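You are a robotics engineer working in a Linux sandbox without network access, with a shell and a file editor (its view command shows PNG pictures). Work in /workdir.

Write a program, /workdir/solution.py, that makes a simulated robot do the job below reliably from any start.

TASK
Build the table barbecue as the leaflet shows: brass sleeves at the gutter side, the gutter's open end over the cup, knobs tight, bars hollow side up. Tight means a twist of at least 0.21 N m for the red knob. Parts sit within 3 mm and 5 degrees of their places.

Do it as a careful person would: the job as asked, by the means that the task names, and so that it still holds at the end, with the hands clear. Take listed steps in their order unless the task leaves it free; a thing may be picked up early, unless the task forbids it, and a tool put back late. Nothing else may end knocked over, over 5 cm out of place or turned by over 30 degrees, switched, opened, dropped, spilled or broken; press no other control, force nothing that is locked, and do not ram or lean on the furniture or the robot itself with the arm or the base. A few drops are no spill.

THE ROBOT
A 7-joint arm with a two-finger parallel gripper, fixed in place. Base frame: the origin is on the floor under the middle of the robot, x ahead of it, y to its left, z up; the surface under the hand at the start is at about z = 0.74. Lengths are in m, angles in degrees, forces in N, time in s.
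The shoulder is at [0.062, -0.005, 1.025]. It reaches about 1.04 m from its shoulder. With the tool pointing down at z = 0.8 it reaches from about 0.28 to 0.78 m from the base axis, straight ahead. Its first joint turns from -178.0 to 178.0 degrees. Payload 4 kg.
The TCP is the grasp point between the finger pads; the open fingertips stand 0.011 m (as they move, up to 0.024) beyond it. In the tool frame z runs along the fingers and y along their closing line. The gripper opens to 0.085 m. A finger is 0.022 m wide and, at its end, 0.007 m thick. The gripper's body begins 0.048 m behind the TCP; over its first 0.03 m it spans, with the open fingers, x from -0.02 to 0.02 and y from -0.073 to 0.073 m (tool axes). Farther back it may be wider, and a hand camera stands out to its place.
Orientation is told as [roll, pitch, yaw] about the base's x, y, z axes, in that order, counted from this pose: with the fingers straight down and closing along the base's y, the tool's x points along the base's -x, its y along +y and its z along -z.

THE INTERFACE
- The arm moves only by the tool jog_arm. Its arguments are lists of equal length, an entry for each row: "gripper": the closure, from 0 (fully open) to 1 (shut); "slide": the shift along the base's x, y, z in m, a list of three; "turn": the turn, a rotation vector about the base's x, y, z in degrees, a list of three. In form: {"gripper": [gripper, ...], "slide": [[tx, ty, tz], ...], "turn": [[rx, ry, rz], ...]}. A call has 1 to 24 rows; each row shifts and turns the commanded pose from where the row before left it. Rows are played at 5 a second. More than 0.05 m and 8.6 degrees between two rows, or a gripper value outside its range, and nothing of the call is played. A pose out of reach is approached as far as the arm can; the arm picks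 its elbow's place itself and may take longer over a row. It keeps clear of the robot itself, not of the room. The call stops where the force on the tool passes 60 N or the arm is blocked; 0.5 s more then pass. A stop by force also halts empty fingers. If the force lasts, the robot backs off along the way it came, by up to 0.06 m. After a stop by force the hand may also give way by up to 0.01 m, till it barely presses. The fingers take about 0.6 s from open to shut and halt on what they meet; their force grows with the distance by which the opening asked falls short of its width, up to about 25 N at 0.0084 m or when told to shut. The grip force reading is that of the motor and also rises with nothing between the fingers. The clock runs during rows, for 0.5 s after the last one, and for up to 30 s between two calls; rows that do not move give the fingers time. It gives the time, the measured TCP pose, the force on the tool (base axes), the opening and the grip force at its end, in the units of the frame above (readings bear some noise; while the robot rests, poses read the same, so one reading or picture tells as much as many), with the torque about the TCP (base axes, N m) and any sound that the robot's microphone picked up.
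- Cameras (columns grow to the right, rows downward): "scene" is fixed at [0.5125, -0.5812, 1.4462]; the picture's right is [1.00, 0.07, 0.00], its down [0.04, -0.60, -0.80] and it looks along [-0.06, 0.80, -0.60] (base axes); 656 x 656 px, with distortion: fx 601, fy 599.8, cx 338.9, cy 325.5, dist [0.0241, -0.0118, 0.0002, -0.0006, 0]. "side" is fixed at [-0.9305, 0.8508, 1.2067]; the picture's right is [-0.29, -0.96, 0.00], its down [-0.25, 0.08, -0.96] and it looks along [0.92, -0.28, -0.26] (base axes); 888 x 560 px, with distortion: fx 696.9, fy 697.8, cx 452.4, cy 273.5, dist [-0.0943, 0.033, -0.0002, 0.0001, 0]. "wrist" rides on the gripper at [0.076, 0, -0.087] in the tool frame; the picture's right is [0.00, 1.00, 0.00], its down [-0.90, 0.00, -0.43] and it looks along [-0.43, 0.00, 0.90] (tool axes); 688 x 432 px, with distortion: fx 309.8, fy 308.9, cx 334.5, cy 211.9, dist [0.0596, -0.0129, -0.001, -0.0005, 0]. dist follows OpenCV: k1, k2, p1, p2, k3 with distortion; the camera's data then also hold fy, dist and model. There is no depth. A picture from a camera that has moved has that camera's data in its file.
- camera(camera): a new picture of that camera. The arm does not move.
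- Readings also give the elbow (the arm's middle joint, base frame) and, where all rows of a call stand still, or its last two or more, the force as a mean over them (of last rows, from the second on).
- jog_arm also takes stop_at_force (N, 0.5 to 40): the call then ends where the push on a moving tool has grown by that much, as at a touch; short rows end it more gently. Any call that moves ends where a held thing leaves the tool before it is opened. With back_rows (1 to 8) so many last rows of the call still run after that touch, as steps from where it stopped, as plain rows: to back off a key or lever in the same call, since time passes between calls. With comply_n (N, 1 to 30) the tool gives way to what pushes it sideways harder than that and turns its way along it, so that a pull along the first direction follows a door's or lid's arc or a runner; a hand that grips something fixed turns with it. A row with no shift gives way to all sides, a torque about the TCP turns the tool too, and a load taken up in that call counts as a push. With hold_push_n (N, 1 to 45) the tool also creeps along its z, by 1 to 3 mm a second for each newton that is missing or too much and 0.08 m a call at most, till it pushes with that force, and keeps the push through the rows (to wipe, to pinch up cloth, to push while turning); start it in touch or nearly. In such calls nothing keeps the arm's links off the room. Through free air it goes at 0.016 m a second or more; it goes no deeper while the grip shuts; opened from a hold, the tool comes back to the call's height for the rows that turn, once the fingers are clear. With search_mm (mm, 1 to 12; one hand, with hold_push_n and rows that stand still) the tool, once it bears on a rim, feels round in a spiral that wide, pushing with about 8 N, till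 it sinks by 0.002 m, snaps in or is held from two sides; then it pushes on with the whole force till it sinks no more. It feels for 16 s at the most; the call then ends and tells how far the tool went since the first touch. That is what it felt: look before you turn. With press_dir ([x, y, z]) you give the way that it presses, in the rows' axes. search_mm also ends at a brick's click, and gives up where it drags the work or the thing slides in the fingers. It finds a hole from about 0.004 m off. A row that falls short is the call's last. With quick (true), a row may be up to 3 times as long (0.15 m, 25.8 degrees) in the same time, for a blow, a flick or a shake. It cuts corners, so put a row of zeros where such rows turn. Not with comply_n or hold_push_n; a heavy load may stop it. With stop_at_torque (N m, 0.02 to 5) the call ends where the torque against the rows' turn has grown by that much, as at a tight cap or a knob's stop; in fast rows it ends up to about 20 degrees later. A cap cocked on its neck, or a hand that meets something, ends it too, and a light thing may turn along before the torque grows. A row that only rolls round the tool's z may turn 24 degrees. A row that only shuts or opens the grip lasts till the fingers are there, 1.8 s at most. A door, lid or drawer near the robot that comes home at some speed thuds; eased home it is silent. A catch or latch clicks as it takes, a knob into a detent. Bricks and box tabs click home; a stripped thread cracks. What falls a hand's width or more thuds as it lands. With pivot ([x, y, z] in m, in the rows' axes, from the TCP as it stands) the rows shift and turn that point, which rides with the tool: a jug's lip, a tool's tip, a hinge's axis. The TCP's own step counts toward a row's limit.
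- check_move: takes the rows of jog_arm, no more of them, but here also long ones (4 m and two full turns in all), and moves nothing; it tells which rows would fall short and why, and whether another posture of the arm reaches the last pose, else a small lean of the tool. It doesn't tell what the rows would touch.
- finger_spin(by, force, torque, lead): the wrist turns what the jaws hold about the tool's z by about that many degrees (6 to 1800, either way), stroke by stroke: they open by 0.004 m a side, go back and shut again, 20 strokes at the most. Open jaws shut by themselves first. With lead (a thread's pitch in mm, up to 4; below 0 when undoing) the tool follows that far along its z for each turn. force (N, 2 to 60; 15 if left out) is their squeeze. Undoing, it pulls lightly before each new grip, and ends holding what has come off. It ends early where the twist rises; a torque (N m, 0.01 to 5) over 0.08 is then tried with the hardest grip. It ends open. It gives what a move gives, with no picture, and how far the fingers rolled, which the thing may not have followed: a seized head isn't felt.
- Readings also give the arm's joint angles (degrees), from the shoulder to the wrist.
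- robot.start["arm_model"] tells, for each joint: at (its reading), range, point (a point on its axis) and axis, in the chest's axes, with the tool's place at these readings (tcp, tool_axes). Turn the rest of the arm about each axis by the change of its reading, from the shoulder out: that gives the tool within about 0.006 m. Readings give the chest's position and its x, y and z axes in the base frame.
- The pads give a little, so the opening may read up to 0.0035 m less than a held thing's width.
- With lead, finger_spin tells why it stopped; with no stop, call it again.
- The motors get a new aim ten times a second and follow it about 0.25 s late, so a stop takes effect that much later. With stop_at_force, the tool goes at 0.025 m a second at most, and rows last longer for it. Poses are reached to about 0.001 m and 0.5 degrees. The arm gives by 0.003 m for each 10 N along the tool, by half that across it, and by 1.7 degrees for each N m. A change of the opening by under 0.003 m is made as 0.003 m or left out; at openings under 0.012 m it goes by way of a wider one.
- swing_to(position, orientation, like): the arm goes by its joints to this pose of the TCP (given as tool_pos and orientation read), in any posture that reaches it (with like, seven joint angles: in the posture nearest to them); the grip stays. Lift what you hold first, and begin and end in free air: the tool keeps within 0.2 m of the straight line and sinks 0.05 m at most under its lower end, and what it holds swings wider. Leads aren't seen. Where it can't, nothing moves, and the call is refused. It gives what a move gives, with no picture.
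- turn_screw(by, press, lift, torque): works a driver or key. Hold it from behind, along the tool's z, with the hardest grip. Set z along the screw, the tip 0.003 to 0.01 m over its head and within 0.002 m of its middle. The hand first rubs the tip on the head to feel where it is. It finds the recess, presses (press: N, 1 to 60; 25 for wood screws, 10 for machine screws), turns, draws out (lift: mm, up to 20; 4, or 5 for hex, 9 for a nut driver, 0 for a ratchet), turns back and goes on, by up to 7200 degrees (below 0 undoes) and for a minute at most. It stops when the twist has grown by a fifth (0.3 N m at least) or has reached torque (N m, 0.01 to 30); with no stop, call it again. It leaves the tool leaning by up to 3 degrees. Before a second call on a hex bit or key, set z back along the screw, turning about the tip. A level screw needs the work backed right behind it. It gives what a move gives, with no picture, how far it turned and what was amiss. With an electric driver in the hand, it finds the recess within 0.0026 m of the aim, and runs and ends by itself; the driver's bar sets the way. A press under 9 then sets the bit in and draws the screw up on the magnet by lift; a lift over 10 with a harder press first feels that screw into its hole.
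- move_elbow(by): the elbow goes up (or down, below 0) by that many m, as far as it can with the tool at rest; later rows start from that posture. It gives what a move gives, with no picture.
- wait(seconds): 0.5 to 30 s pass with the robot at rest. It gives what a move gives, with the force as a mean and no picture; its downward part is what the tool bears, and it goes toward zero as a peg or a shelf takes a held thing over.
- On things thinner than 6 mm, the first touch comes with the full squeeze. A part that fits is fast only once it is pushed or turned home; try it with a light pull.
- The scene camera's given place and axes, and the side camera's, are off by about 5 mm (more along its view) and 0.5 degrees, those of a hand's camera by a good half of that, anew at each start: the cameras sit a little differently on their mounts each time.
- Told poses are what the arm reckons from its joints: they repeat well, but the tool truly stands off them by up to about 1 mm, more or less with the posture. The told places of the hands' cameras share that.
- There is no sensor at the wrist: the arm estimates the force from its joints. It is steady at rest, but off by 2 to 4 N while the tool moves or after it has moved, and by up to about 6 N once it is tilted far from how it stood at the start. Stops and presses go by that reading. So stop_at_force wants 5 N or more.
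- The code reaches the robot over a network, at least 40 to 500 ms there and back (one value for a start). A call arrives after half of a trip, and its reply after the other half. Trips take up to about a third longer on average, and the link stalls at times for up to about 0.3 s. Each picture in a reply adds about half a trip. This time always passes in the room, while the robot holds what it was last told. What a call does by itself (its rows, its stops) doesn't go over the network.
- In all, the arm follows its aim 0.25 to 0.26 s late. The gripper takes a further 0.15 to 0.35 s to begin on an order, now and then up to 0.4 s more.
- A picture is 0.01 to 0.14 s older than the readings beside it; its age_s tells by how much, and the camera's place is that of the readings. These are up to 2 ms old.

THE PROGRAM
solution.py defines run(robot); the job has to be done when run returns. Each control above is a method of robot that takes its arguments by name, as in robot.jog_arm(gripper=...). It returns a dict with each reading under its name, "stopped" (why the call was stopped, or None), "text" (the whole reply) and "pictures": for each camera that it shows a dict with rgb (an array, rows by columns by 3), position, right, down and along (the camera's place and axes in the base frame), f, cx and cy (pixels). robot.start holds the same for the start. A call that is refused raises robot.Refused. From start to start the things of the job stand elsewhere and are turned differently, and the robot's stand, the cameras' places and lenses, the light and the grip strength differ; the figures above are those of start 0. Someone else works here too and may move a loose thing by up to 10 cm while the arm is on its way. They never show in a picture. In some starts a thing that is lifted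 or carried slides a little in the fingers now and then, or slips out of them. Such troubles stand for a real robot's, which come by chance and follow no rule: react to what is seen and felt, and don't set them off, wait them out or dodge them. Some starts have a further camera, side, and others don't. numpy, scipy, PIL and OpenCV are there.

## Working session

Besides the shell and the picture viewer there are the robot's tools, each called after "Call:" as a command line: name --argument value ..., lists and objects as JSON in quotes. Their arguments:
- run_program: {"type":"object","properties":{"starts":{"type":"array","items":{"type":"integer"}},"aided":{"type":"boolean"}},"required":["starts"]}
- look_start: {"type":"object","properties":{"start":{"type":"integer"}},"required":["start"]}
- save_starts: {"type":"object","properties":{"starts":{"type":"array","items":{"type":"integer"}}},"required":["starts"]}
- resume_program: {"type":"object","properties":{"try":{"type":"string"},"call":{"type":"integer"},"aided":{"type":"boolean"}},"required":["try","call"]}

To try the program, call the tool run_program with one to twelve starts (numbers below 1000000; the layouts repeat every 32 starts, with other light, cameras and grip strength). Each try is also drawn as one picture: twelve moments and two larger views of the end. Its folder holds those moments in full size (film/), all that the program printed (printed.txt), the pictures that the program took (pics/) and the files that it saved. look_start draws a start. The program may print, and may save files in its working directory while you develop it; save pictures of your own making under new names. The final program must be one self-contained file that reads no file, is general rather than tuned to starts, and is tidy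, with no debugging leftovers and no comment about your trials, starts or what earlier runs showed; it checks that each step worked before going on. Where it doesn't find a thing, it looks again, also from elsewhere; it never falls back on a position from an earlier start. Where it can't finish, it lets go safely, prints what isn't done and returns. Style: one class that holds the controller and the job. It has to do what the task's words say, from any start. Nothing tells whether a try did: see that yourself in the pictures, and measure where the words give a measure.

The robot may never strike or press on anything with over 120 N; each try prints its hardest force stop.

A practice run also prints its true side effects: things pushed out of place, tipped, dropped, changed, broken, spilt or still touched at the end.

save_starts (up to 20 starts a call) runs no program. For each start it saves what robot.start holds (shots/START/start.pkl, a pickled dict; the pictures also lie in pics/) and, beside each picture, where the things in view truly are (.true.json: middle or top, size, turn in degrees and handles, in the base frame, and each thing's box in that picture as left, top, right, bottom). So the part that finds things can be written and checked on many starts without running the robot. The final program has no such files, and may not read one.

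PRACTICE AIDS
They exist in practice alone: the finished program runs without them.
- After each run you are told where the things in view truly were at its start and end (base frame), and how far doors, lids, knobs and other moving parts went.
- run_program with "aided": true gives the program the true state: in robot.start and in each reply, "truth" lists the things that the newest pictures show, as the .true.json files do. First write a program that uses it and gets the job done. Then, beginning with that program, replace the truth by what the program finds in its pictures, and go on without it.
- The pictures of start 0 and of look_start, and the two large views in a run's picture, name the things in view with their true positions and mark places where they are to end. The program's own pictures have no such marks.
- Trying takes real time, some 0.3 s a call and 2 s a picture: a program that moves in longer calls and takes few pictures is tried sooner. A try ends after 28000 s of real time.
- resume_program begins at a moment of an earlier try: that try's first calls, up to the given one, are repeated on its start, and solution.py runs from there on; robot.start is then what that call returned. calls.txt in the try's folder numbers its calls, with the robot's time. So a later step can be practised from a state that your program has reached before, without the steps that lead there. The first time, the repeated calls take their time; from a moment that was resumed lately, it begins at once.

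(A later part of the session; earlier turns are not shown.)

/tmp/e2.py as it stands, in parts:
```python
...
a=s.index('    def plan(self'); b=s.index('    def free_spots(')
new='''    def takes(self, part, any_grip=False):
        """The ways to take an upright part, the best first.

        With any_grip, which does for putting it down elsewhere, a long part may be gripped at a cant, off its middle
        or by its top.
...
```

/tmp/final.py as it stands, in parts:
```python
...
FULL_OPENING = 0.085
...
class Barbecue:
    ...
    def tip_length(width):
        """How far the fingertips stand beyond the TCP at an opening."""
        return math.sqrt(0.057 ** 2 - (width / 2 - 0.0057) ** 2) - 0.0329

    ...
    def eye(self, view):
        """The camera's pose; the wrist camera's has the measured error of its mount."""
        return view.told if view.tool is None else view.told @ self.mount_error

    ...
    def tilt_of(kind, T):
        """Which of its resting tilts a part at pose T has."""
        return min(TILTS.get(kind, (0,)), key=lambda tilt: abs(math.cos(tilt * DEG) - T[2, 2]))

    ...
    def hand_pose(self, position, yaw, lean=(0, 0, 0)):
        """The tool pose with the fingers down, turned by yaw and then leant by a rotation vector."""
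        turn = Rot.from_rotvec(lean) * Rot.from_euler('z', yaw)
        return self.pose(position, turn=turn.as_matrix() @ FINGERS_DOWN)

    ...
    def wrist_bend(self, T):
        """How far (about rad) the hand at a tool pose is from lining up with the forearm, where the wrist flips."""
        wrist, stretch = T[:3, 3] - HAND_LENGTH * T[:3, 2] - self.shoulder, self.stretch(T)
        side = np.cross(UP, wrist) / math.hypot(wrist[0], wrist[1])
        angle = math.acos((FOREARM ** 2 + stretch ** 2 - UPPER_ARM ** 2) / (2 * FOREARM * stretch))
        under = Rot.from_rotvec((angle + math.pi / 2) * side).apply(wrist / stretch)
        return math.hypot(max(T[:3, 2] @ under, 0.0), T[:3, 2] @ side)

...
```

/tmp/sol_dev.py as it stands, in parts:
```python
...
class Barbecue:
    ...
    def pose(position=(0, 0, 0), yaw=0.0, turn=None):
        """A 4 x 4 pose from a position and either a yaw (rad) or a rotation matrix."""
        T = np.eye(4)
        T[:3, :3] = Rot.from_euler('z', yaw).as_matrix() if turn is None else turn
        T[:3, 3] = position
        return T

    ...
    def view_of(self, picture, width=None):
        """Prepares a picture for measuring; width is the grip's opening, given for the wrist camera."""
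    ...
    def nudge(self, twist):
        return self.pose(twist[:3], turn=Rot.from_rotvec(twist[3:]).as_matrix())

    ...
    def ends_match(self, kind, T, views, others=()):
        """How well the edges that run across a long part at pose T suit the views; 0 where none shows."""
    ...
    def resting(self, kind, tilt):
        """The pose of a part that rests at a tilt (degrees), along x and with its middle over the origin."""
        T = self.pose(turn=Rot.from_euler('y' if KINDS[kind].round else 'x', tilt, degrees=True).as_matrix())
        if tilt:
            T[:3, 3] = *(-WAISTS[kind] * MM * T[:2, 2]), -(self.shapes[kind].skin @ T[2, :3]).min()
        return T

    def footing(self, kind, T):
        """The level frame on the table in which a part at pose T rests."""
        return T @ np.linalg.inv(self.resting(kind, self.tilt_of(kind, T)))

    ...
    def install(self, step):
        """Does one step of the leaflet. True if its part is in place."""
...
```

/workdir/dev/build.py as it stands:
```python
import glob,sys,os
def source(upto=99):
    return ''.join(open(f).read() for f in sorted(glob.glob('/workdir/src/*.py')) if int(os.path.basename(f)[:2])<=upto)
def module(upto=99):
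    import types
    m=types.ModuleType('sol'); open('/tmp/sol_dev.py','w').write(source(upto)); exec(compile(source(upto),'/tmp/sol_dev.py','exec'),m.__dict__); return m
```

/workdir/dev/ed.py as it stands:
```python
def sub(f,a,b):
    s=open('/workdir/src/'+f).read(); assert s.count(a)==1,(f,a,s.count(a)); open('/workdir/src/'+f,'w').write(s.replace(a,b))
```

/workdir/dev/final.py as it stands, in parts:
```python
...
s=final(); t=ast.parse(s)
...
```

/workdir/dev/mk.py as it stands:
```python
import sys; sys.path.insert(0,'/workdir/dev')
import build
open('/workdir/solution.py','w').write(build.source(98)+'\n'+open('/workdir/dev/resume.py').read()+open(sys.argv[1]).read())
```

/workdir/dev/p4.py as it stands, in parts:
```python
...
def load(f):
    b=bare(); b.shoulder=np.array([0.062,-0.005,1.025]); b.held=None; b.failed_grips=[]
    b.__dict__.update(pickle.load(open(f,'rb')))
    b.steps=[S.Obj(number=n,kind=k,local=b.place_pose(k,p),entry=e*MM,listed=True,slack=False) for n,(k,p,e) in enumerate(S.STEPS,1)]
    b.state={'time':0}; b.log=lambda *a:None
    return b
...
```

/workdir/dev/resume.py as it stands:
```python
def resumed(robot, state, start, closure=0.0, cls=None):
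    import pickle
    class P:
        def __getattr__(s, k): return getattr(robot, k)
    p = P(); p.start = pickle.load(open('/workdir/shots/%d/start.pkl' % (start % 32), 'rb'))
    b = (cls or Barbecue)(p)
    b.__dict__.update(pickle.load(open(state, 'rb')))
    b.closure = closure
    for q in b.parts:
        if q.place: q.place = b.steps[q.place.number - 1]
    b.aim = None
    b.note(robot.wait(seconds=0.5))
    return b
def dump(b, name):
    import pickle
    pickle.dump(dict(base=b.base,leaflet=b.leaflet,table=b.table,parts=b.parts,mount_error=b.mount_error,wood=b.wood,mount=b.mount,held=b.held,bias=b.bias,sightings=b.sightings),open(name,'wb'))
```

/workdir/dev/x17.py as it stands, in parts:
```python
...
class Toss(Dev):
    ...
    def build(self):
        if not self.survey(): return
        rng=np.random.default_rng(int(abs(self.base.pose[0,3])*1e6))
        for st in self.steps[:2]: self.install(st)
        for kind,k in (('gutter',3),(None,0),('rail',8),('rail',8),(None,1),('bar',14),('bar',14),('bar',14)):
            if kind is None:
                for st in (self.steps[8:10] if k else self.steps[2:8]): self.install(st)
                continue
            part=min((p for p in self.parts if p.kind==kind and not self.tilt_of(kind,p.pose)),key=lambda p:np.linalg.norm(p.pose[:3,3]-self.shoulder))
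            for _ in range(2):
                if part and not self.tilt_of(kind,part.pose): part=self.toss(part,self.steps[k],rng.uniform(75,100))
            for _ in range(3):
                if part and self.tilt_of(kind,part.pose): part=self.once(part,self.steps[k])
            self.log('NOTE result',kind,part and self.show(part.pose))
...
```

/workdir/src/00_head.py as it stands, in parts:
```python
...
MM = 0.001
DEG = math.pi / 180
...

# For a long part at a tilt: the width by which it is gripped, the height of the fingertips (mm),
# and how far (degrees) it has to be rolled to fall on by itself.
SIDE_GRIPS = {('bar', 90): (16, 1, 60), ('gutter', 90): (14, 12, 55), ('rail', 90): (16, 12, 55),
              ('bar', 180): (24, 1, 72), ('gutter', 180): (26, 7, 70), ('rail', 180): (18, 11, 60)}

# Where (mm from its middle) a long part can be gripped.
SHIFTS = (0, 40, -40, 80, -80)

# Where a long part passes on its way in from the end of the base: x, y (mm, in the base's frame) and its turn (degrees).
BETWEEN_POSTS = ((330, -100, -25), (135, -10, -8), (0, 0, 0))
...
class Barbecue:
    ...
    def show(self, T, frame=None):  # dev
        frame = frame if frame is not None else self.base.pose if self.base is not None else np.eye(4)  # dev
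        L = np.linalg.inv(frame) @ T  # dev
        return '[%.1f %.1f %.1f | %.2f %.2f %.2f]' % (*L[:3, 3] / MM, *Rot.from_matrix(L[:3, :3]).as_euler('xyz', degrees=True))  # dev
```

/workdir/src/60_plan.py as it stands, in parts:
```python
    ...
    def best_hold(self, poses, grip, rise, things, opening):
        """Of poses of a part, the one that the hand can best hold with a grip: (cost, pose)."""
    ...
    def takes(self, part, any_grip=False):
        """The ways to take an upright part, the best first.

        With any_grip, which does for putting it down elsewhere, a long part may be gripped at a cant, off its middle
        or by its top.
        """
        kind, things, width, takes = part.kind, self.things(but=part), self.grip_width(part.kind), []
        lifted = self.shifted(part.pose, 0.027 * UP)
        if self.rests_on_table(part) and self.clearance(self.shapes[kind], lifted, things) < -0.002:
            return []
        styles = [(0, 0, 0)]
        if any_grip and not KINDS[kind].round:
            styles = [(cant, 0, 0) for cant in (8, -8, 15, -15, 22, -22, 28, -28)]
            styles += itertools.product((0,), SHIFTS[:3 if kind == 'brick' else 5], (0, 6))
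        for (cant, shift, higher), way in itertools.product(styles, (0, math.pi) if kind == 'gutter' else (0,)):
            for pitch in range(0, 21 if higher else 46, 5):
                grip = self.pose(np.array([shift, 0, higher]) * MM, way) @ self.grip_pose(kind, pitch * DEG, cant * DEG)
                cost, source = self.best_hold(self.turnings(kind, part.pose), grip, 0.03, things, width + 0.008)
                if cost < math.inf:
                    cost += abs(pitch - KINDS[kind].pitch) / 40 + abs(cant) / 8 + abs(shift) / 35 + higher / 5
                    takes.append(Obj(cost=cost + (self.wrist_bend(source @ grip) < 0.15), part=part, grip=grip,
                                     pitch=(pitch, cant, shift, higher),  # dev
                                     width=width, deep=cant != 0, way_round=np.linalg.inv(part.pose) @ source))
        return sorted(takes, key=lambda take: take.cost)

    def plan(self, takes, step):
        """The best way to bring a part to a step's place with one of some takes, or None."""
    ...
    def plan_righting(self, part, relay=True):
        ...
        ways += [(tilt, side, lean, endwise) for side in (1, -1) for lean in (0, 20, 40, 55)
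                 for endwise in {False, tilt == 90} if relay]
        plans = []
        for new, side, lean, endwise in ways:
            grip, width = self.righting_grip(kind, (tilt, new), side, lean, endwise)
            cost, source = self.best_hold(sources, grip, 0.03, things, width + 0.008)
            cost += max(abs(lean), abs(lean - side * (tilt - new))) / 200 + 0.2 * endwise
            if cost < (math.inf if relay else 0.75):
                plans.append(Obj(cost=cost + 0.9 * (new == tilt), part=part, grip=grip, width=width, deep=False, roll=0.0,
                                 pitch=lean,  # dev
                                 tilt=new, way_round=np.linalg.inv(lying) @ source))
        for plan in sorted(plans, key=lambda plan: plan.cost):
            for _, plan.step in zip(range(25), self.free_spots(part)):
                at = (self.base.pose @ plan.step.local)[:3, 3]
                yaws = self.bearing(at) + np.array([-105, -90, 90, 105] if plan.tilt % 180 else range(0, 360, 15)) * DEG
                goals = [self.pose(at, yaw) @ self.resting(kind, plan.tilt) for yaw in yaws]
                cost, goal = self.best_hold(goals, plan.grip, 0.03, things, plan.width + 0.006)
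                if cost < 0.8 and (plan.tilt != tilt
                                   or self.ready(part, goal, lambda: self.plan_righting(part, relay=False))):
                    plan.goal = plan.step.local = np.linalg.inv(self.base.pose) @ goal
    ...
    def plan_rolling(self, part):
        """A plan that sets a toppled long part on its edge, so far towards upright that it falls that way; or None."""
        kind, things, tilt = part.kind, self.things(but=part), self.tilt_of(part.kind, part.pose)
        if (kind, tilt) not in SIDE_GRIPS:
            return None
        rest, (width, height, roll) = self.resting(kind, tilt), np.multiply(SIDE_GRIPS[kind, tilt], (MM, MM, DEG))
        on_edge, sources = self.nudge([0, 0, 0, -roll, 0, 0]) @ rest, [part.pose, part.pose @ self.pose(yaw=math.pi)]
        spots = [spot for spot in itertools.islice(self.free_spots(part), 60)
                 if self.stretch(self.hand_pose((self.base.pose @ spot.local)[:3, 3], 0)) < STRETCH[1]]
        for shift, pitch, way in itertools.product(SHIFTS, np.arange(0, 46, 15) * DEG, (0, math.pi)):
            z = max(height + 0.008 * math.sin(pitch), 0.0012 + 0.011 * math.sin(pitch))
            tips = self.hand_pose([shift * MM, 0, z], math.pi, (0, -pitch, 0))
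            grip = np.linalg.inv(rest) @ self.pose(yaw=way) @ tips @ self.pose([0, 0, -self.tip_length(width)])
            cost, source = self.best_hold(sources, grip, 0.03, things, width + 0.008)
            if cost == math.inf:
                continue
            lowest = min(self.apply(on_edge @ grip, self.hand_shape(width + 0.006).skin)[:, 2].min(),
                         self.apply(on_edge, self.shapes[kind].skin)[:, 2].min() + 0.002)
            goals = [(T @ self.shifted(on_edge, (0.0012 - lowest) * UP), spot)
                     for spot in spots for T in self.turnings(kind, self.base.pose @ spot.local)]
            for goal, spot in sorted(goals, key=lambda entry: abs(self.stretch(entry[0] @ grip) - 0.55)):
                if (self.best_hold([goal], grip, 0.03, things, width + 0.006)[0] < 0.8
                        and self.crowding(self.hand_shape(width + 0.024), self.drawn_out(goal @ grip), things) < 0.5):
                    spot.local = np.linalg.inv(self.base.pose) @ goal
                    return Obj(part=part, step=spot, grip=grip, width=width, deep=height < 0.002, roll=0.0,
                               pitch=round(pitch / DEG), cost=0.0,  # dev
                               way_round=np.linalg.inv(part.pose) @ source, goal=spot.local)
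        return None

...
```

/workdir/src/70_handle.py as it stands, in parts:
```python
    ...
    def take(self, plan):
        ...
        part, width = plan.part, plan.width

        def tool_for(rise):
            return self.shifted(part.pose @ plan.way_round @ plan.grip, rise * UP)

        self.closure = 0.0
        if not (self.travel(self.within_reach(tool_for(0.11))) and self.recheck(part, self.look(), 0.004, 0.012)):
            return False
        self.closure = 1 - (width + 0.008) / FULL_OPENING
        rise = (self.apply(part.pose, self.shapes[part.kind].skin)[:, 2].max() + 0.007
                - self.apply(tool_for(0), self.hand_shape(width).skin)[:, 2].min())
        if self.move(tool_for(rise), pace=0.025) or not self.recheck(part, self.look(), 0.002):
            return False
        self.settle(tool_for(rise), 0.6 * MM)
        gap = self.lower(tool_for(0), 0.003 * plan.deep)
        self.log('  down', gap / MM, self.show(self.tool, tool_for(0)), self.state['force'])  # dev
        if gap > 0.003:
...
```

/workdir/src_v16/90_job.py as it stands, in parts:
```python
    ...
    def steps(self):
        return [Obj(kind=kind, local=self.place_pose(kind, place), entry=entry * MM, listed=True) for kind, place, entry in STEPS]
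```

```bash
cd /workdir; grep -n "NOTE roll" -A14 runs/039_start13/log.txt | cut -c1-170 | grep -v "askew\|rescan" | head -120
```

```text
271: 516.0 NOTE roll rail [177.8 -160.8 9.0 | 90.00 0.00 14.87] (0, '[314.6 -144.0 8.0 | 35.00 0.00 60.00]')
272- 553.6   recheck 0.898 237 [0.1 0.0 0.2 | -0.00 0.02 -0.00] 16.689
273- 555.2   recheck 0.831 174 [-0.1 0.0 -0.0 | -0.00 -0.02 -0.00] 0.000
274- 560.0   down 0.090 [1.0 -0.3 -0.1 | -0.00 -0.20 0.18] [0.5, -0.8, 0.0]
275- 561.2   shut 16.100 39.400 [0.6, -0.6, 0.0]
276- 562.3   lifted None 16.100 [-1.8, -0.8, -3.1] [-0.06, -0.13, -0.24]
277- 566.4   held 0.919 154 [0.1 -0.0 0.2 | -0.05 0.08 -0.05] px 0.437 12.337
278- 570.1   held 0.926 154 [0.1 0.0 0.1 | -0.05 0.03 -0.07] px 0.395 10.874
279- 573.4   over [0.2 3.1 4.8 | -0.00 -0.09 0.05] [-0.2, -1.9, -4.3]
280- 574.6   set -2.158 [0.4 -1.5 -1.6 | -0.00 -0.09 0.05] [0.1, -1.0, -2.1] None
--
337: 728.0 NOTE roll bar [-218.3 -149.3 12.0 | 90.00 0.00 -85.00] (45, '[242.2 -175.0 22.9 | 30.00 0.00 -90.00]')
338- 769.0   recheck 0.910 409 [0.2 0.0 -0.2 | 0.00 0.07 -0.00] 14.670
339- 771.1   recheck 0.850 324 [-0.3 0.0 0.0 | 0.00 0.01 -0.00] 0.000
340- 778.2   down 13.176 [9.4 -0.4 -9.2 | 0.07 0.40 0.13] [-1.7, -0.9, -0.8]
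341- 778.2 FAILED 24.000
342- 793.0 NOTE travel fell short [  34.   80. -120.   83.  -92. -117.  175.]
343- 805.5 NOTE straightened [  34.   78. -120.   81.  -94. -118.  175.] [ 62.  13.  -3.  88.   1.  80. 119.] None
--
360: 808.7 NOTE roll bar [-218.3 -149.7 12.0 | 90.00 0.00 -85.02] (45, '[242.2 -175.0 22.9 | 30.00 0.00 -90.00]')
361- 849.6   recheck 0.905 410 [-0.5 0.0 0.0 | 0.00 0.12 -0.00] 15.009
362- 851.7   recheck 0.843 377 [-0.2 0.0 -0.4 | 0.00 0.02 -0.00] 0.000
363- 857.7   down -1.231 [-1.2 -0.4 0.6 | 0.18 0.20 -0.18] [-1.2, -1.0, 0.0]
364- 859.2   shut 16.800 34.600 [-1.6, -0.2, 0.7]
365- 860.2   lifted None 16.800 [-1.0, -1.6, -4.4] [0.22, -0.17, 0.11]
366- 870.8   held 0.888 312 [0.3 0.3 -0.2 | 0.27 0.04 -0.12] px 0.622 15.886
367- 874.5   held 0.898 312 [0.3 0.2 -0.2 | 0.14 0.05 -0.14] px 0.508 16.816
368- 877.9   over [-0.3 2.9 5.2 | -0.07 -0.07 0.02] [-2.3, -1.1, -4.2]
369- 879.0   set -2.398 [-0.6 -1.2 -2.1 | -0.07 -0.02 0.11] [0.4, 0.6, -3.1] None
370- 901.8 NOTE straightened [-52.  85. -75.  81.   8.  56.  26.] [ 8. 13. -2. 88.  0. 80. 25.] None
--
392: 912.2 NOTE roll bar [215.2 -175.3 22.0 | -180.00 -0.00 90.31] (0, '[375.0 -295.9 46.3 | 108.00 0.00 180.00]')
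393- 948.2   recheck 0.898 660 [-0.0 -0.2 -0.0 | -0.00 -0.00 0.03] 30.363
394- 949.9   recheck 0.917 610 [-0.1 0.3 -0.0 | -0.00 -0.00 -0.00] 0.000
395- 955.9   down -1.551 [-0.1 0.3 1.6 | 0.10 0.40 -0.00] [-0.6, -0.6, 1.6]
396- 957.1   shut 24.000 38.600 [-0.2, 0.0, 1.0]
397- 958.1   lifted None 24.000 [0.3, -1.5, -3.4] [-0.06, 0.0, -0.08]
398- 964.4   held 0.938 476 [-0.3 -0.0 -0.1 | -0.53 -0.33 0.12] px 1.184 4.929
399- 968.1   held 0.952 476 [-0.3 -0.0 -0.1 | -0.59 -0.30 0.13] px 1.172 4.143
400- 971.5   over [0.3 5.7 -2.2 | 0.60 -0.08 0.13] [-0.8, -2.2, -3.0]
401- 972.7   set -2.202 [-0.1 -2.2 0.5 | 0.40 0.02 0.10] [-1.2, 0.7, -3.5] None
402- 999.5 NOTE straightened [-15.  56.  37. 111.  79. -99.  67.] [-6. 12.  1. 88. -0. 80. 68.] None
--
438:1112.5 NOTE roll bar [289.9 -146.7 12.0 | 90.00 -0.00 159.67] (0, '[357.8 -75.0 15.6 | 30.00 0.00 90.00]')
439-1150.8   recheck 0.939 498 [-0.4 0.0 0.2 | -0.00 -0.03 -0.00] 28.310
440-1152.4   recheck 0.870 451 [0.1 0.0 -0.2 | 0.00 0.04 -0.00] 0.000
441-1156.3   down -1.509 [0.6 0.0 1.5 | 0.10 -0.00 -0.10] [-1.7, -0.8, 3.1]
442-1157.8   shut 16.800 39.100 [-0.4, 0.1, 3.4]
443-1158.8   lifted None 16.800 [0.5, -0.5, -3.1] [-0.03, 0.0, -0.12]
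444-1164.0   held 0.876 275 [-0.2 0.6 -0.0 | 0.20 -0.12 0.15] px 1.490 1.223
445-1167.7   held 0.865 274 [-0.2 0.5 -0.0 | 0.17 -0.10 0.05] px 1.239 1.281
446-1171.2   over [-0.2 3.3 4.5 | -0.10 0.08 -0.06] [0.6, -1.5, -3.8]
447-1172.3   set -2.592 [-0.4 -1.4 -2.2 | -0.10 0.08 -0.06] [0.8, -2.4, -3.0] None
--
469:1199.6 NOTE roll bar [383.2 -74.9 22.0 | -180.00 -0.00 89.90] (15, '[356.9 -85.5 46.7 | 108.00 0.00 120.00]')
470-1238.1   recheck 0.676 695 [-0.6 -0.2 -0.0 | 0.00 -0.00 0.04] 44.930
471-1240.3   recheck 0.742 578 [0.3 0.7 -0.0 | 0.00 -0.00 -0.03] 0.000
472-1246.3   down -1.437 [-0.1 0.5 1.5 | -0.38 0.00 0.29] [-1.2, -2.1, 0.1]
473-1247.5   shut 24.000 38.800 [-1.2, -1.6, 1.3]
474-1248.4   lifted None 24.000 [-1.5, 0.4, -2.8] [-0.06, -0.23, 0.23]
475-1256.8   held 0.906 456 [0.2 -0.2 0.2 | -0.30 -0.64 -0.36] px 0.885 12.947
476-1260.5   held 0.914 454 [0.2 0.0 0.0 | -0.34 -0.65 -0.35] px 0.994 12.373
477-1263.9   over [0.2 5.2 -2.3 | -0.21 -0.31 0.03] [0.6, -1.3, -4.6]
478-1265.0   set -2.374 [-0.4 -2.3 0.5 | -0.21 -0.31 0.03] [0.4, -1.8, -7.3] None
479-1292.5 NOTE straightened [   4.   72.  -54.   92.  -50. -100.  -36.] [  8.  12.  -3.  88.   0.  80. -37.] None
--
500:1304.0 NOTE roll bar [389.9 -69.7 22.0 | -180.00 -0.00 117.84] (15, '[356.9 -85.5 46.7 | 108.00 0.00 120.00]')
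501-1341.0   recheck 0.671 697 [0.1 0.3 -0.0 | 0.00 -0.00 -0.02] 45.322
502-1343.2   recheck 0.710 571 [-0.1 0.0 -0.0 | 0.00 -0.00 0.02] 0.000
503-1349.2   down -1.731 [-0.0 0.2 1.8 | 0.23 -0.10 0.25] [-3.1, 0.2, 1.6]
504-1350.8   shut 24.000 39.400 [-0.2, -1.1, 1.2]
505-1351.8   lifted None 24.000 [0.2, -0.7, -2.2] [-0.02, 0.11, -0.14]
506-1360.8   held 0.905 460 [0.5 -0.2 0.2 | -0.32 -0.23 -0.18] px 0.963 17.484
507-1364.7   held 0.921 462 [0.5 0.0 0.2 | -0.31 -0.36 -0.16] px 1.024 17.431
508-1368.0   over [-0.4 5.8 -1.9 | 0.20 0.14 -0.11] [-1.4, -2.1, -5.1]
509-1369.2   set -2.276 [0.2 -2.0 1.2 | 0.20 0.04 -0.08] [0.8, -0.9, -4.8] None
510-1396.4 NOTE straightened [  5.  70. -52.  93. -52. -98. -37.] [  4.  13.  -9.  88.   2.  80. -39.] None
```

```bash
cd /workdir; ls runs/039_start13/film runs/039_start13 | head -60; ls runs/039_start13/pics | grep scene | grep png | head -80; grep -n "camera" runs/039_start13/calls.txt | grep scene | head -40
```

```text
runs/039_start13:
calls.txt
film
film.png
log.txt
pics
printed.txt
roll1112.pkl
roll1199.pkl
roll1304.pkl
roll516.pkl
roll728.pkl
roll808.pkl
roll912.pkl
solution.py

runs/039_start13/film:
00_0s.png
01_37s.png
02_101s.png
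03_178s.png
04_245s.png
05_335s.png
06_546s.png
07_758s.png
08_942s.png
09_1085s.png
10_1334s.png
11_1438s.png
000_scene.png
032_scene.png
167_scene.png
317_scene.png
342_scene.png
389_scene.png
469_scene.png
494_scene.png
544_scene.png
594_scene.png
622_scene.png
665_scene.png
715_scene.png
765_scene.png
```

```bash
cd /workdir; python - <<'E'
from PIL import Image, ImageDraw
import re
calls=open('runs/039_start13/calls.txt').read().split('\n')
print(calls[316][:120]); print(calls[493][:120])
fs=['167','317','342','389','469','494','544','594']
W=Image.new('RGB',(1600,700))
for i,f in enumerate(fs):
    im=Image.open('runs/039_start13/pics/%s_scene.png'%f)
    im=im.crop((130,180,530,530))
    ImageDraw.Draw(im).text((5,5),f+' '+calls[int(f)-1][:30],fill='yellow')
    W.paste(im,((i%4)*400,(i//4)*350))
W.save('/tmp/a.png')
E
```

```text
317 561.2 s jog_arm
494 897.1 s jog_arm
```

View /tmp/a.png

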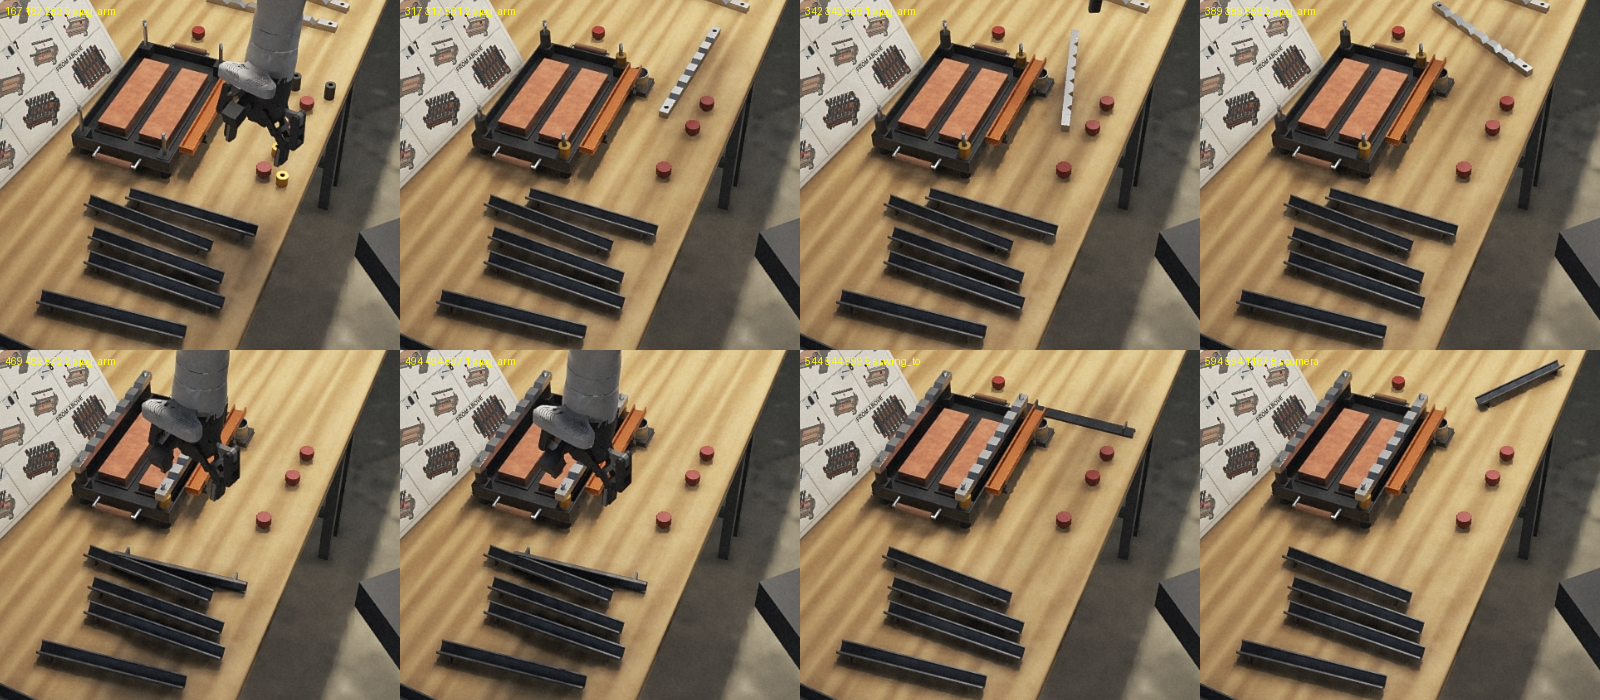

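```bash
cd /workdir; awk '$1>225 && $1<450' runs/039_start13/log.txt | cut -c1-150 | grep -v "askew\|recheck\|held \|  base \|shut\|lifted"; ls runs/039_start13/pics | grep png | awk -F_ '$1>160 && $1<320' | tr '\n' ' '
```

```text
 233.0   over [0.1 -0.3 10.2 | 0.01 -0.20 -0.07] [-1.1, -1.6, -1.0]
 234.3   set 0.011 [-0.3 0.4 0.0 | 0.09 0.10 0.39] [-1.8, 0.0, 5.0] None
 238.6   placed 0.859 539 [-0.0 -0.3 0.4 | 0.07 0.95 0.38] 20.273
 238.6    gutter way [np.float64(20.3), np.float64(3.4)]
 238.6 STEP brass sleeve [-135.0 -80.0 50.0 | 0.00 0.00 105.00] pitch (10, 0, 0, 0) roll 0 cost 0.244 from [-162.8 -249.3 0.0 | 0.00 0.00 0.00]
 247.4 NOTE truth [[-79, -278, 11, 0]]
 256.1 rescan {}
 256.1 STEP brass sleeve [-135.0 -80.0 50.0 | 0.00 0.00 105.00] pitch (10, 0, 0, 0) roll 0 cost 0.238 from [-14.9 -248.5 0.0 | -0.00 0.00 0.00]
 271.6   down 0.401 [-0.2 0.1 -0.4 | -0.22 0.20 0.11] [-0.3, 0.6, -1.0]
 288.1   over [0.0 -0.3 52.1 | 0.00 -0.20 -0.24] [-0.4, -1.3, 1.6]
 292.2   set -0.098 [-0.1 -0.2 -0.1 | -0.00 -0.20 -0.24] [-3.0, -2.2, 6.2] None
 296.5   placed 0.880 72 [0.0 -0.8 0.2 | -0.30 0.05 -0.00] 
 296.5 STEP brass sleeve [135.0 -80.0 50.0 | 0.00 0.00 45.00] pitch (5, 0, 0, 0) roll 0 cost 0.408 from [-79.1 -279.1 0.0 | -0.00 0.00 45.18]
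 307.4   down -0.432 [0.2 -0.1 0.5 | -0.11 0.00 0.09] [-0.9, -0.8, -1.4]
 322.6   over [-0.4 0.2 52.3 | -0.11 0.19 0.07] [-0.5, -2.2, -0.8]
 327.0   set -0.028 [-0.1 -0.1 -0.0 | -0.10 0.10 0.07] [-0.3, -2.0, 3.8] None
 331.2   placed 0.856 90 [0.1 -0.5 0.2 | -0.27 0.12 0.00] 
 331.2 STEP black sleeve [-135.0 80.0 50.0 | 0.00 0.00 90.00] pitch (15, 0, 0, 0) roll 0 cost 0.142 from [177.8 -221.3 0.0 | -0.00 0.00 -0.00]
 342.9   down -0.545 [-0.5 0.2 0.4 | -0.35 0.30 -0.18] [0.8, -1.2, -1.7]
 360.9   over [-0.1 1.1 63.0 | 0.10 -0.10 -0.10] [-0.4, 0.1, -1.2]
 365.9   set -2.889 [-0.4 0.3 -2.9 | -0.00 -0.10 -0.13] [-0.7, -1.1, 0.6] None
 369.7   placed 0.652 74 [-0.6 0.2 -0.1 | -0.37 0.14 0.00] 
 369.7 STEP black sleeve [135.0 80.0 50.0 | 0.00 0.00 75.00] pitch (20, 0, 0, 0) roll 0 cost 0.280 from [176.2 -291.3 0.0 | -0.00 0.00 -0.00]
 382.7   down 0.464 [0.7 -0.0 -0.2 | 0.06 -0.10 0.11] [-0.1, -0.8, -0.8]
 400.4   over [0.7 -0.3 63.2 | -0.10 -0.10 0.25] [-1.0, -1.2, -1.7]
 405.4   set -0.560 [0.0 -0.3 -0.5 | -0.00 -0.20 0.29] [-1.3, -3.3, 3.1] None
 409.9   placed 0.822 73 [-1.1 0.2 -0.1 | -0.02 0.00 -0.00] 
 425.7   down -0.581 [-0.4 0.2 0.5 | 0.16 0.10 -0.35] [-0.6, -2.9, -1.1]
 434.7 NOTE toss rail 81.169 0.080 [223.8 -200.5 78.3 | 81.01 0.26 -0.04]
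 447.6 NOTE straightened [ -39.   60.  -31.  141. -135.   71.  122.] [  8.  13.  -4.  88.   1.  80. 120.] None
161_wrist.png 164_wrist.png 167_scene.png 168_wrist.png 170_wrist.png 172_wrist.png 174_wrist.png 177_wrist.png 179_wrist.png 186_wrist.png 191_wrist.png 196_wrist.png 206_wrist.png 208_wrist.png 210_wrist.png 216_wrist.png 221_wrist.png 223_wrist.png 232_wrist.png 235_wrist.png 237_wrist.png 244_wrist.png 249_wrist.png 251_wrist.png 260_wrist.png 264_wrist.png 266_wrist.png 271_wrist.png 275_wrist.png 281_wrist.png 290_wrist.png 293_wrist.png 295_wrist.png 312_wrist.png 314_wrist.png 316_wrist.png 317_scene.png 318_wrist.png 
```

```bash
cd /workdir; python - <<'E'
from PIL import Image, ImageDraw
import json
fs=['168','186','196','206','221','223','237','249','266','281','290','312']
W=Image.new('RGB',(1600,753))
for i,f in enumerate(fs):
    im=Image.open('runs/039_start13/pics/%s_wrist.png'%f).resize((400,251))
    ImageDraw.Draw(im).text((5,5),f,fill='yellow')
    W.paste(im,((i%4)*400,(i//4)*251))
W.save('/tmp/a.png')
E
ls runs/039_start13/pics | grep -c true; cat runs/039_start13/pics/221_wrist.json | head -c 600
```

```text
0
{"position": [0.6706, 0.2712, 0.979], "right": [-0.0005, -1.0, 0.0017], "down": [-0.936, 0.0011, 0.3519], "along": [-0.3519, -0.0015, -0.936], "f": 309.8, "cx": 334.5, "cy": 211.9, "fy": 308.9, "dist": [0.0596, -0.0129, -0.001, -0.0005, 0], "model": "radial", "age_s": 0.032}
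```

View /tmp/a.png

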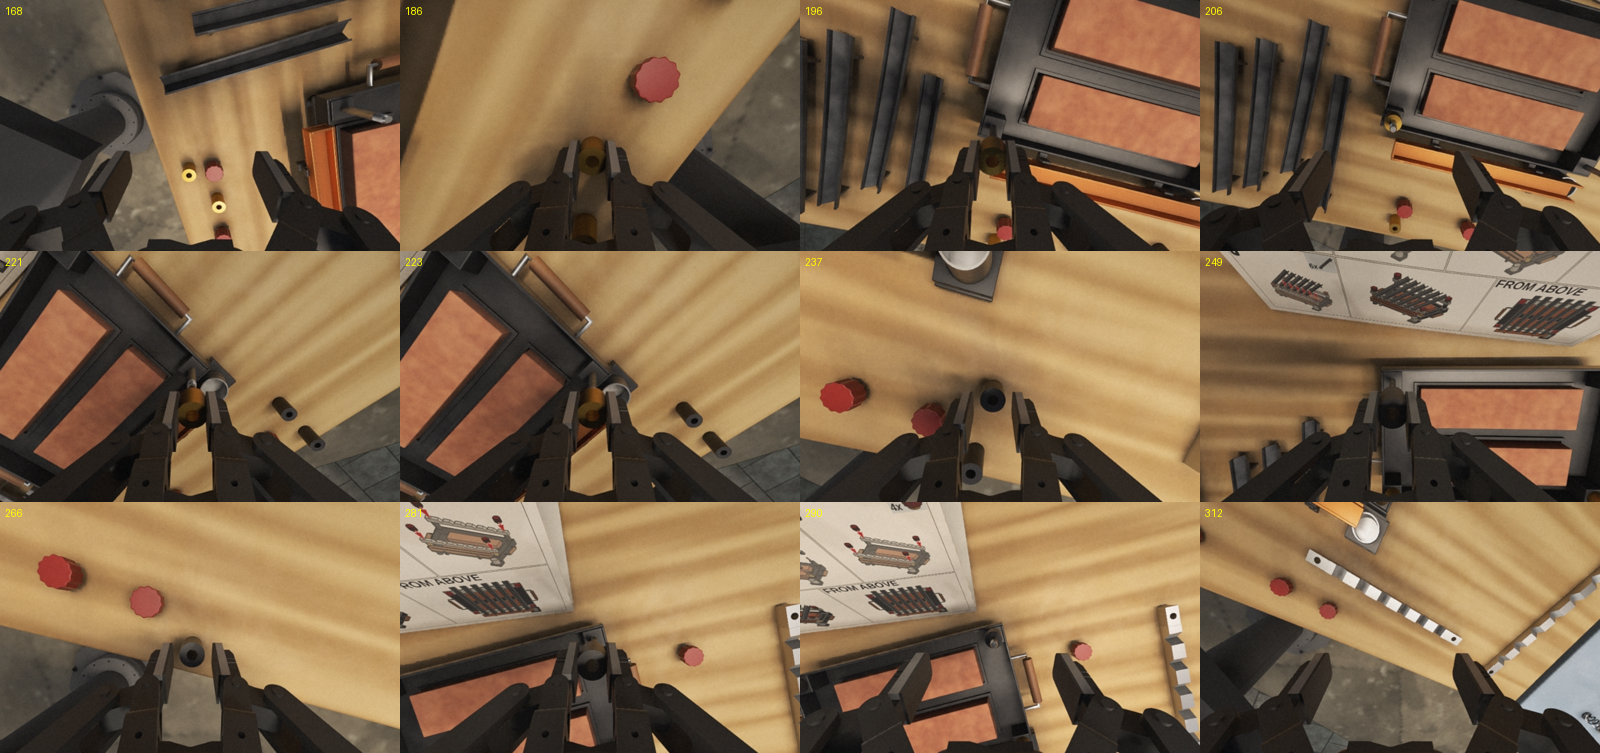

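```bash
cd /workdir; cat dev/p4.py; sed -n 1,60p src/20_camera.py
```

```text
from vis import *
import pickle, time, sys
def load(f):
    b=bare(); b.shoulder=np.array([0.062,-0.005,1.025]); b.held=None; b.failed_grips=[]
    b.__dict__.update(pickle.load(open(f,'rb')))
    b.steps=[S.Obj(number=n,kind=k,local=b.place_pose(k,p),entry=e*MM,listed=True,slack=False) for n,(k,p,e) in enumerate(S.STEPS,1)]
    b.state={'time':0}; b.log=lambda *a:None
    return b
if __name__=='__main__':
    b=load('/workdir/runs/023_start11/state7.pkl')
    for p in b.parts:
        if p.kind=='black sleeve' and not p.place: print(b.show(p.pose), b.tilt_of(p.kind,p.pose), np.linalg.norm((p.pose[:3,3]-b.shoulder)[:2]))
    for i in range(4):
        t=time.time(); q=b.choose(b.steps[7]); print('%.1fs'%(time.time()-t), q and (q.cost, q.grip is None, getattr(q,'pitch',0), getattr(q,'tilt',None), q.grip is not None and (q.width,q.step.listed)))
        if not q: break
        if q.grip is None: q.part.pose=q.end
        elif q.step.listed: break
        else: q.part.pose=b.base.pose@q.goal
        print(b.show(q.part.pose))
    # ------------------------------------------------------------------ pictures

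    def view_of(self, picture, width=None):
        """Prepares a picture for measuring; width is the grip's opening, given for the wrist camera."""
        u, _, vt = np.linalg.svd(np.array([picture[k] for k in ('right', 'down', 'along')], float).T)
        rgb = np.asarray(picture['rgb'], np.float32)
        smooth = cv2.GaussianBlur(rgb, (0, 0), 0.7)
        told = self.pose(picture['position'], turn=u @ vt)
        return Obj(rgb=smooth, told=told, width=width, tints=None, clear=None, clear_of=None,
                   tool=None if width is None else told @ np.linalg.inv(self.mount),
                   focal=np.array([picture['f'], picture.get('fy', picture['f'])]),
                   centre=np.array([picture['cx'], picture['cy']]),
                   dist=np.array(picture.get('dist', np.zeros(5)), float),
                   dx=cv2.Sobel(smooth, -1, 1, 0, ksize=1, scale=0.5),
                   dy=cv2.Sobel(smooth, -1, 0, 1, ksize=1, scale=0.5))

    def eye(self, view):
        """The camera's pose; the wrist camera's has the measured error of its mount."""
        return view.told if view.tool is None else view.told @ self.mount_error

    def project(self, view, points):
        """Pixels of points of the base frame; those behind or far beside the camera get -1000."""
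        eye = self.eye(view)
        q = (points - eye[:3, 3]) @ eye[:3, :3]
        depth = np.maximum(q[..., 2], 1e-4)
        x, y = q[..., 0] / depth, q[..., 1] / depth
        k1, k2, p1, p2, k3 = view.dist
        r = x * x + y * y
        s = 1 + r * (k1 + r * (k2 + r * k3))
        uv = np.stack([x * s + 2 * p1 * x * y + p2 * (r + 2 * x * x),
                       y * s + p1 * (r + 2 * y * y) + 2 * p2 * x * y], -1) * view.focal + view.centre
        uv[r > 2.0] = -1000
        return uv

    @staticmethod
    def sample(image, uv, how=cv2.INTER_LINEAR):
        """Values of an image at pixels given as rows x columns x 2."""
        return cv2.remap(image, uv.astype(np.float32), None, how, borderMode=cv2.BORDER_CONSTANT)

    @staticmethod
    def in_frame(view, uv, margin=4):
        size = np.array(view.rgb.shape[1::-1])
        return ((uv > margin) & (uv < size - 1 - margin)).all(-1)

    def covered(self, view, points, things):
        """True for the points that the hand or one of the things hides in a view."""
        eye = self.eye(view)[:3, 3]
        bodies = [(self.shapes[thing.kind], thing.pose) for thing in things]
        bodies = [(shape.hull, shape.solids, T) for shape, T in bodies]
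        if view.tool is not None:
            hand = self.hand_shape(view.width)
            bodies.append((hand.hull, hand.cover, view.tool))
        out = np.zeros(len(points), bool)
        for hull, solids, T in bodies:
            back = np.linalg.inv(T)
            local, source = self.apply(back, points), self.apply(back, eye)
            maybe = self.hidden(hull, local, source) & ~out
            if maybe.any():
                out[maybe] = self.hidden(solids, local[maybe], source)
        return out
```

```bash
cd /workdir/dev; cat > q6.py <<'E'
from p4 import *
import json,glob
from PIL import Image
d='/workdir/runs/039_start13/'
b=load(d+'roll516.pkl')
want=b.base.pose@b.steps[3].local
for f in sorted(glob.glob(d+'pics/*_wrist.png')):
    n=int(f.split('/')[-1][:3])
    if not 160<n<345: continue
    p=json.load(open(f[:-3]+'json')); p['rgb']=np.array(Image.open(f).convert('RGB'))
    v=b.view_of(p,0.085)
    r=[]
    for x in np.arange(-0.005,0.035,0.002):
        T=want@b.pose([x,0,0]); r.append((b.ends_match('gutter',T,[v],[b.base]),x))
    if max(r)[0]>3: print(n,'%.1f %.0f'%(max(r)[0],max(r)[1]*1000))
E
python q6.py; grep -n "" ../runs/039_start13/calls.txt | sed -n '1,5p'
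```

```text
161 5.0 1
168 15.9 1
170 7.7 1
177 3.5 1
206 4.6 -1
312 5.3 33
320 3.5 -1
1:1 1.1 s jog_arm
2:2 2.1 s jog_arm
3:3 5.2 s swing_to
4:4 11.2 s jog_arm
5:5 11.2 s camera
```

```bash
cd /workdir/dev; python - <<'E'
from ed import sub
sub('00_head.py','''# For a long part at a tilt: the width by which it is gripped, the height of the fingertips (mm),
# and how far (degrees) it has to be rolled to fall on by itself.
SIDE_GRIPS = {('bar', 90): (16, 1, 60), ('gutter', 90): (14, 12, 55), ('rail', 90): (16, 12, 55),
              ('bar', 180): (24, 1, 72), ('gutter', 180): (26, 7, 70), ('rail', 180): (18, 11, 60)}
''','''# For a long part at a tilt: its width as it lies and in the grip, and the height of the fingertips (mm); then its tilt
# in the grip and the one from which it falls on by itself (degrees). A bar rolls as the fingers pinch its flank.
SIDE_GRIPS = {('bar', 90): (17, 6, 17.5, 45, 20), ('bar', 180): (24, 24, 1, 180, 108),
              ('gutter', 90): (14, 14, 12, 90, 35), ('gutter', 180): (26, 26, 7, 180, 110),
              ('rail', 90): (16, 16, 12, 90, 35), ('rail', 180): (18, 18, 11, 180, 120)}
''')
sub('00_head.py','''# Where a long part passes on its way in from the end of the base: x, y (mm, in the base's frame) and its turn (degrees).''',
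'''# Where a long part passes on its way in from the base's end: x, y (mm, in the base's frame) and its turn (degrees).''')
sub('60_plan.py','''        rest, (width, height, roll) = self.resting(kind, tilt), np.multiply(SIDE_GRIPS[kind, tilt], (MM, MM, DEG))
        on_edge, sources = self.nudge([0, 0, 0, -roll, 0, 0]) @ rest, [part.pose, part.pose @ self.pose(yaw=math.pi)]
''','''        span, width, height = np.array(SIDE_GRIPS[kind, tilt][:3]) * MM
        gripped, on_edge = (self.resting(kind, angle) for angle in SIDE_GRIPS[kind, tilt][3:])
        sources = [self.footing(kind, T) @ gripped for T in (part.pose, part.pose @ self.pose(yaw=math.pi))]
''')
E
grep -n "def plan_rolling" -A30 ../src/60_plan.py | head -40; grep -n "plan.width\|plan.deep" ../src/*.py
```

```text
209:    def plan_rolling(self, part):
210-        """A plan that sets a toppled long part on its edge, so far towards upright that it falls that way; or None."""
211-        kind, things, tilt = part.kind, self.things(but=part), self.tilt_of(part.kind, part.pose)
212-        if (kind, tilt) not in SIDE_GRIPS:
213-            return None
214-        span, width, height = np.array(SIDE_GRIPS[kind, tilt][:3]) * MM
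215-        gripped, on_edge = (self.resting(kind, angle) for angle in SIDE_GRIPS[kind, tilt][3:])
216-        sources = [self.footing(kind, T) @ gripped for T in (part.pose, part.pose @ self.pose(yaw=math.pi))]
217-        spots = [spot for spot in itertools.islice(self.free_spots(part), 60)
218-                 if self.stretch(self.hand_pose((self.base.pose @ spot.local)[:3, 3], 0)) < STRETCH[1]]
219-        for shift, pitch, way in itertools.product(SHIFTS, np.arange(0, 46, 15) * DEG, (0, math.pi)):
220-            z = max(height + 0.008 * math.sin(pitch), 0.0012 + 0.011 * math.sin(pitch))
221-            tips = self.hand_pose([shift * MM, 0, z], math.pi, (0, -pitch, 0))
222-            grip = np.linalg.inv(rest) @ self.pose(yaw=way) @ tips @ self.pose([0, 0, -self.tip_length(width)])
223-            cost, source = self.best_hold(sources, grip, 0.03, things, width + 0.008)
224-            if cost == math.inf:
225-                continue
226-            lowest = min(self.apply(on_edge @ grip, self.hand_shape(width + 0.006).skin)[:, 2].min(),
227-                         self.apply(on_edge, self.shapes[kind].skin)[:, 2].min() + 0.002)
228-            goals = [(T @ self.shifted(on_edge, (0.0012 - lowest) * UP), spot)
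229-                     for spot in spots for T in self.turnings(kind, self.base.pose @ spot.local)]
230-            for goal, spot in sorted(goals, key=lambda entry: abs(self.stretch(entry[0] @ grip) - 0.55)):
231-                if (self.best_hold([goal], grip, 0.03, things, width + 0.006)[0] < 0.8
232-                        and self.crowding(self.hand_shape(width + 0.024), self.drawn_out(goal @ grip), things) < 0.5):
233-                    spot.local = np.linalg.inv(self.base.pose) @ goal
234-                    return Obj(part=part, step=spot, grip=grip, width=width, deep=height < 0.002, roll=0.0,
235-                               pitch=round(pitch / DEG), cost=0.0,  # dev
236-                               way_round=np.linalg.inv(part.pose) @ source, goal=spot.local)
237-        return None
238-
239-    def drawn_out(self, T):
../src/60_plan.py:202:                cost, goal = self.best_hold(goals, plan.grip, 0.03, things, plan.width + 0.006)
../src/70_handle.py:20:        part, width = plan.part, plan.width
../src/70_handle.py:34:        gap = self.lower(tool_for(0), 0.003 * plan.deep)
```

```bash
cd /workdir/dev; python - <<'E'
from ed import sub
sub('60_plan.py','''        for shift, pitch, way in itertools.product(SHIFTS, np.arange(0, 46, 15) * DEG, (0, math.pi)):
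            z = max(height + 0.008 * math.sin(pitch), 0.0012 + 0.011 * math.sin(pitch))
            tips = self.hand_pose([shift * MM, 0, z], math.pi, (0, -pitch, 0))
            grip = np.linalg.inv(rest) @ self.pose(yaw=way) @ tips @ self.pose([0, 0, -self.tip_length(width)])
            cost, source = self.best_hold(sources, grip, 0.03, things, width + 0.008)
''','''        styles = itertools.product(SHIFTS, np.arange(0, 46, 15) * DEG, (0, math.pi))
        for shift, pitch, way in sorted(styles, key=lambda style: abs(style[0]) / 50 + style[1] / (20 * DEG)):
            z = max(height + 0.008 * math.sin(pitch), 0.0012 + 0.011 * math.sin(pitch))
            tips = self.hand_pose([shift * MM, 0, z], math.pi, (0, -pitch, 0))
            grip = np.linalg.inv(gripped) @ self.pose(yaw=way) @ tips @ self.pose([0, 0, -self.tip_length(width)])
            cost, source = self.best_hold(sources, grip, 0.03, things, span + 0.008)
''')
sub('60_plan.py','''grip=grip, width=width, deep=height < 0.002, roll=0.0,
''','''grip=grip, span=span, width=width, deep=height < 0.002, roll=0.0,
''')
sub('60_plan.py','''                    takes.append(Obj(cost=cost + (self.wrist_bend(source @ grip) < 0.15), part=part, grip=grip,
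                                     pitch=(pitch, cant, shift, higher),  # dev
                                     width=width, deep=cant != 0, way_round=np.linalg.inv(part.pose) @ source))
''','''                    cost += self.wrist_bend(source @ grip) < 0.15
                    takes.append(Obj(cost=cost, part=part, grip=grip, span=width, width=width, deep=cant != 0,
                                     pitch=(pitch, cant, shift, higher),  # dev
                                     way_round=np.linalg.inv(part.pose) @ source))
''')
sub('60_plan.py','''                plans.append(Obj(cost=cost + 0.9 * (new == tilt), part=part, grip=grip, width=width, deep=False, roll=0.0,
                                 pitch=lean,  # dev
                                 tilt=new, way_round=np.linalg.inv(lying) @ source))
''','''                plans.append(Obj(cost=cost + 0.9 * (new == tilt), part=part, grip=grip, span=width, width=width,
                                 pitch=lean,  # dev
                                 deep=False, roll=0.0, tilt=new, way_round=np.linalg.inv(lying) @ source))
''')
sub('70_handle.py','''self.closure = 1 - (width + 0.008) / FULL_OPENING''','''self.closure = 1 - (plan.span + 0.008) / FULL_OPENING''')
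E
cd ..; python dev/final.py -l; cd dev; python - <<'E'
from p4 import *
for f in ('728','912','1112','1199','516'):
    b=load('/workdir/runs/039_start13/roll%s.pkl'%f)
    for p in b.parts:
        if b.tilt_of(p.kind,p.pose) and not p.place:
            t=time.time(); q=b.plan_rolling(p); print(f,p.kind,b.show(p.pose),q and (q.pitch,b.show(q.goal,np.eye(4)), b.show(p.pose@q.way_round), b.show(p.pose@q.way_round@q.grip)),'%.1f'%(time.time()-t))
E
```

```text
unused attrs {None}
1874 lines 0 long
728 bar [-218.3 -149.3 12.0 | 90.00 0.00 -85.00] (15, '[304.0 -177.3 3.2 | 20.00 0.00 -120.00]', '[-222.3 -149.6 8.3 | 45.00 0.00 -85.00]', '[-231.3 -156.6 42.8 | -180.00 -15.00 95.00]') 6.4
912 bar [215.2 -175.3 22.0 | -180.00 -0.00 90.31] (0, '[231.5 -161.2 46.3 | 108.00 -0.00 -150.00]', '[215.2 -175.3 22.0 | -180.00 -0.00 90.31]', '[215.2 -175.3 25.0 | -180.00 -0.00 90.31]') 1.6
1112 bar [289.9 -146.7 12.0 | 90.00 -0.00 159.67] (0, '[347.7 -104.0 3.2 | 20.00 0.00 150.00]', '[291.3 -143.0 8.3 | 45.00 -0.00 159.67]', '[294.6 -134.0 41.5 | 180.00 -0.00 159.67]') 5.2
1199 bar [383.2 -74.9 22.0 | -180.00 -0.00 89.90] (15, '[375.0 -87.9 46.7 | 108.00 0.00 180.00]', '[383.2 -74.9 22.0 | -180.00 -0.00 89.90]', '[383.2 -81.0 27.0 | -180.00 -15.00 89.90]') 3.8
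516 rail [177.8 -160.8 9.0 | 90.00 0.00 14.87] (0, '[321.0 -147.7 8.0 | 35.00 0.00 60.00]', '[177.8 -160.8 9.0 | 90.00 0.00 14.87]', '[179.8 -168.5 36.1 | -180.00 0.00 14.87]') 2.9
```

```bash
cd /workdir; python - <<'E'
s=open('dev/x17.py').read()
s=s.replace("(('gutter',3),(None,0),('rail',8),('rail',8),(None,1),('bar',14),('bar',14),('bar',14))","(('bar',14),('bar',14),('bar',14),('bar',14))")
s=s.replace("for st in self.steps[:2]: self.install(st)","for st in self.steps[:4]: self.install(st)")
open('dev/x18.py','w').write(s)
E
python dev/mk.py dev/x18.py
```

```text
(no output)
```

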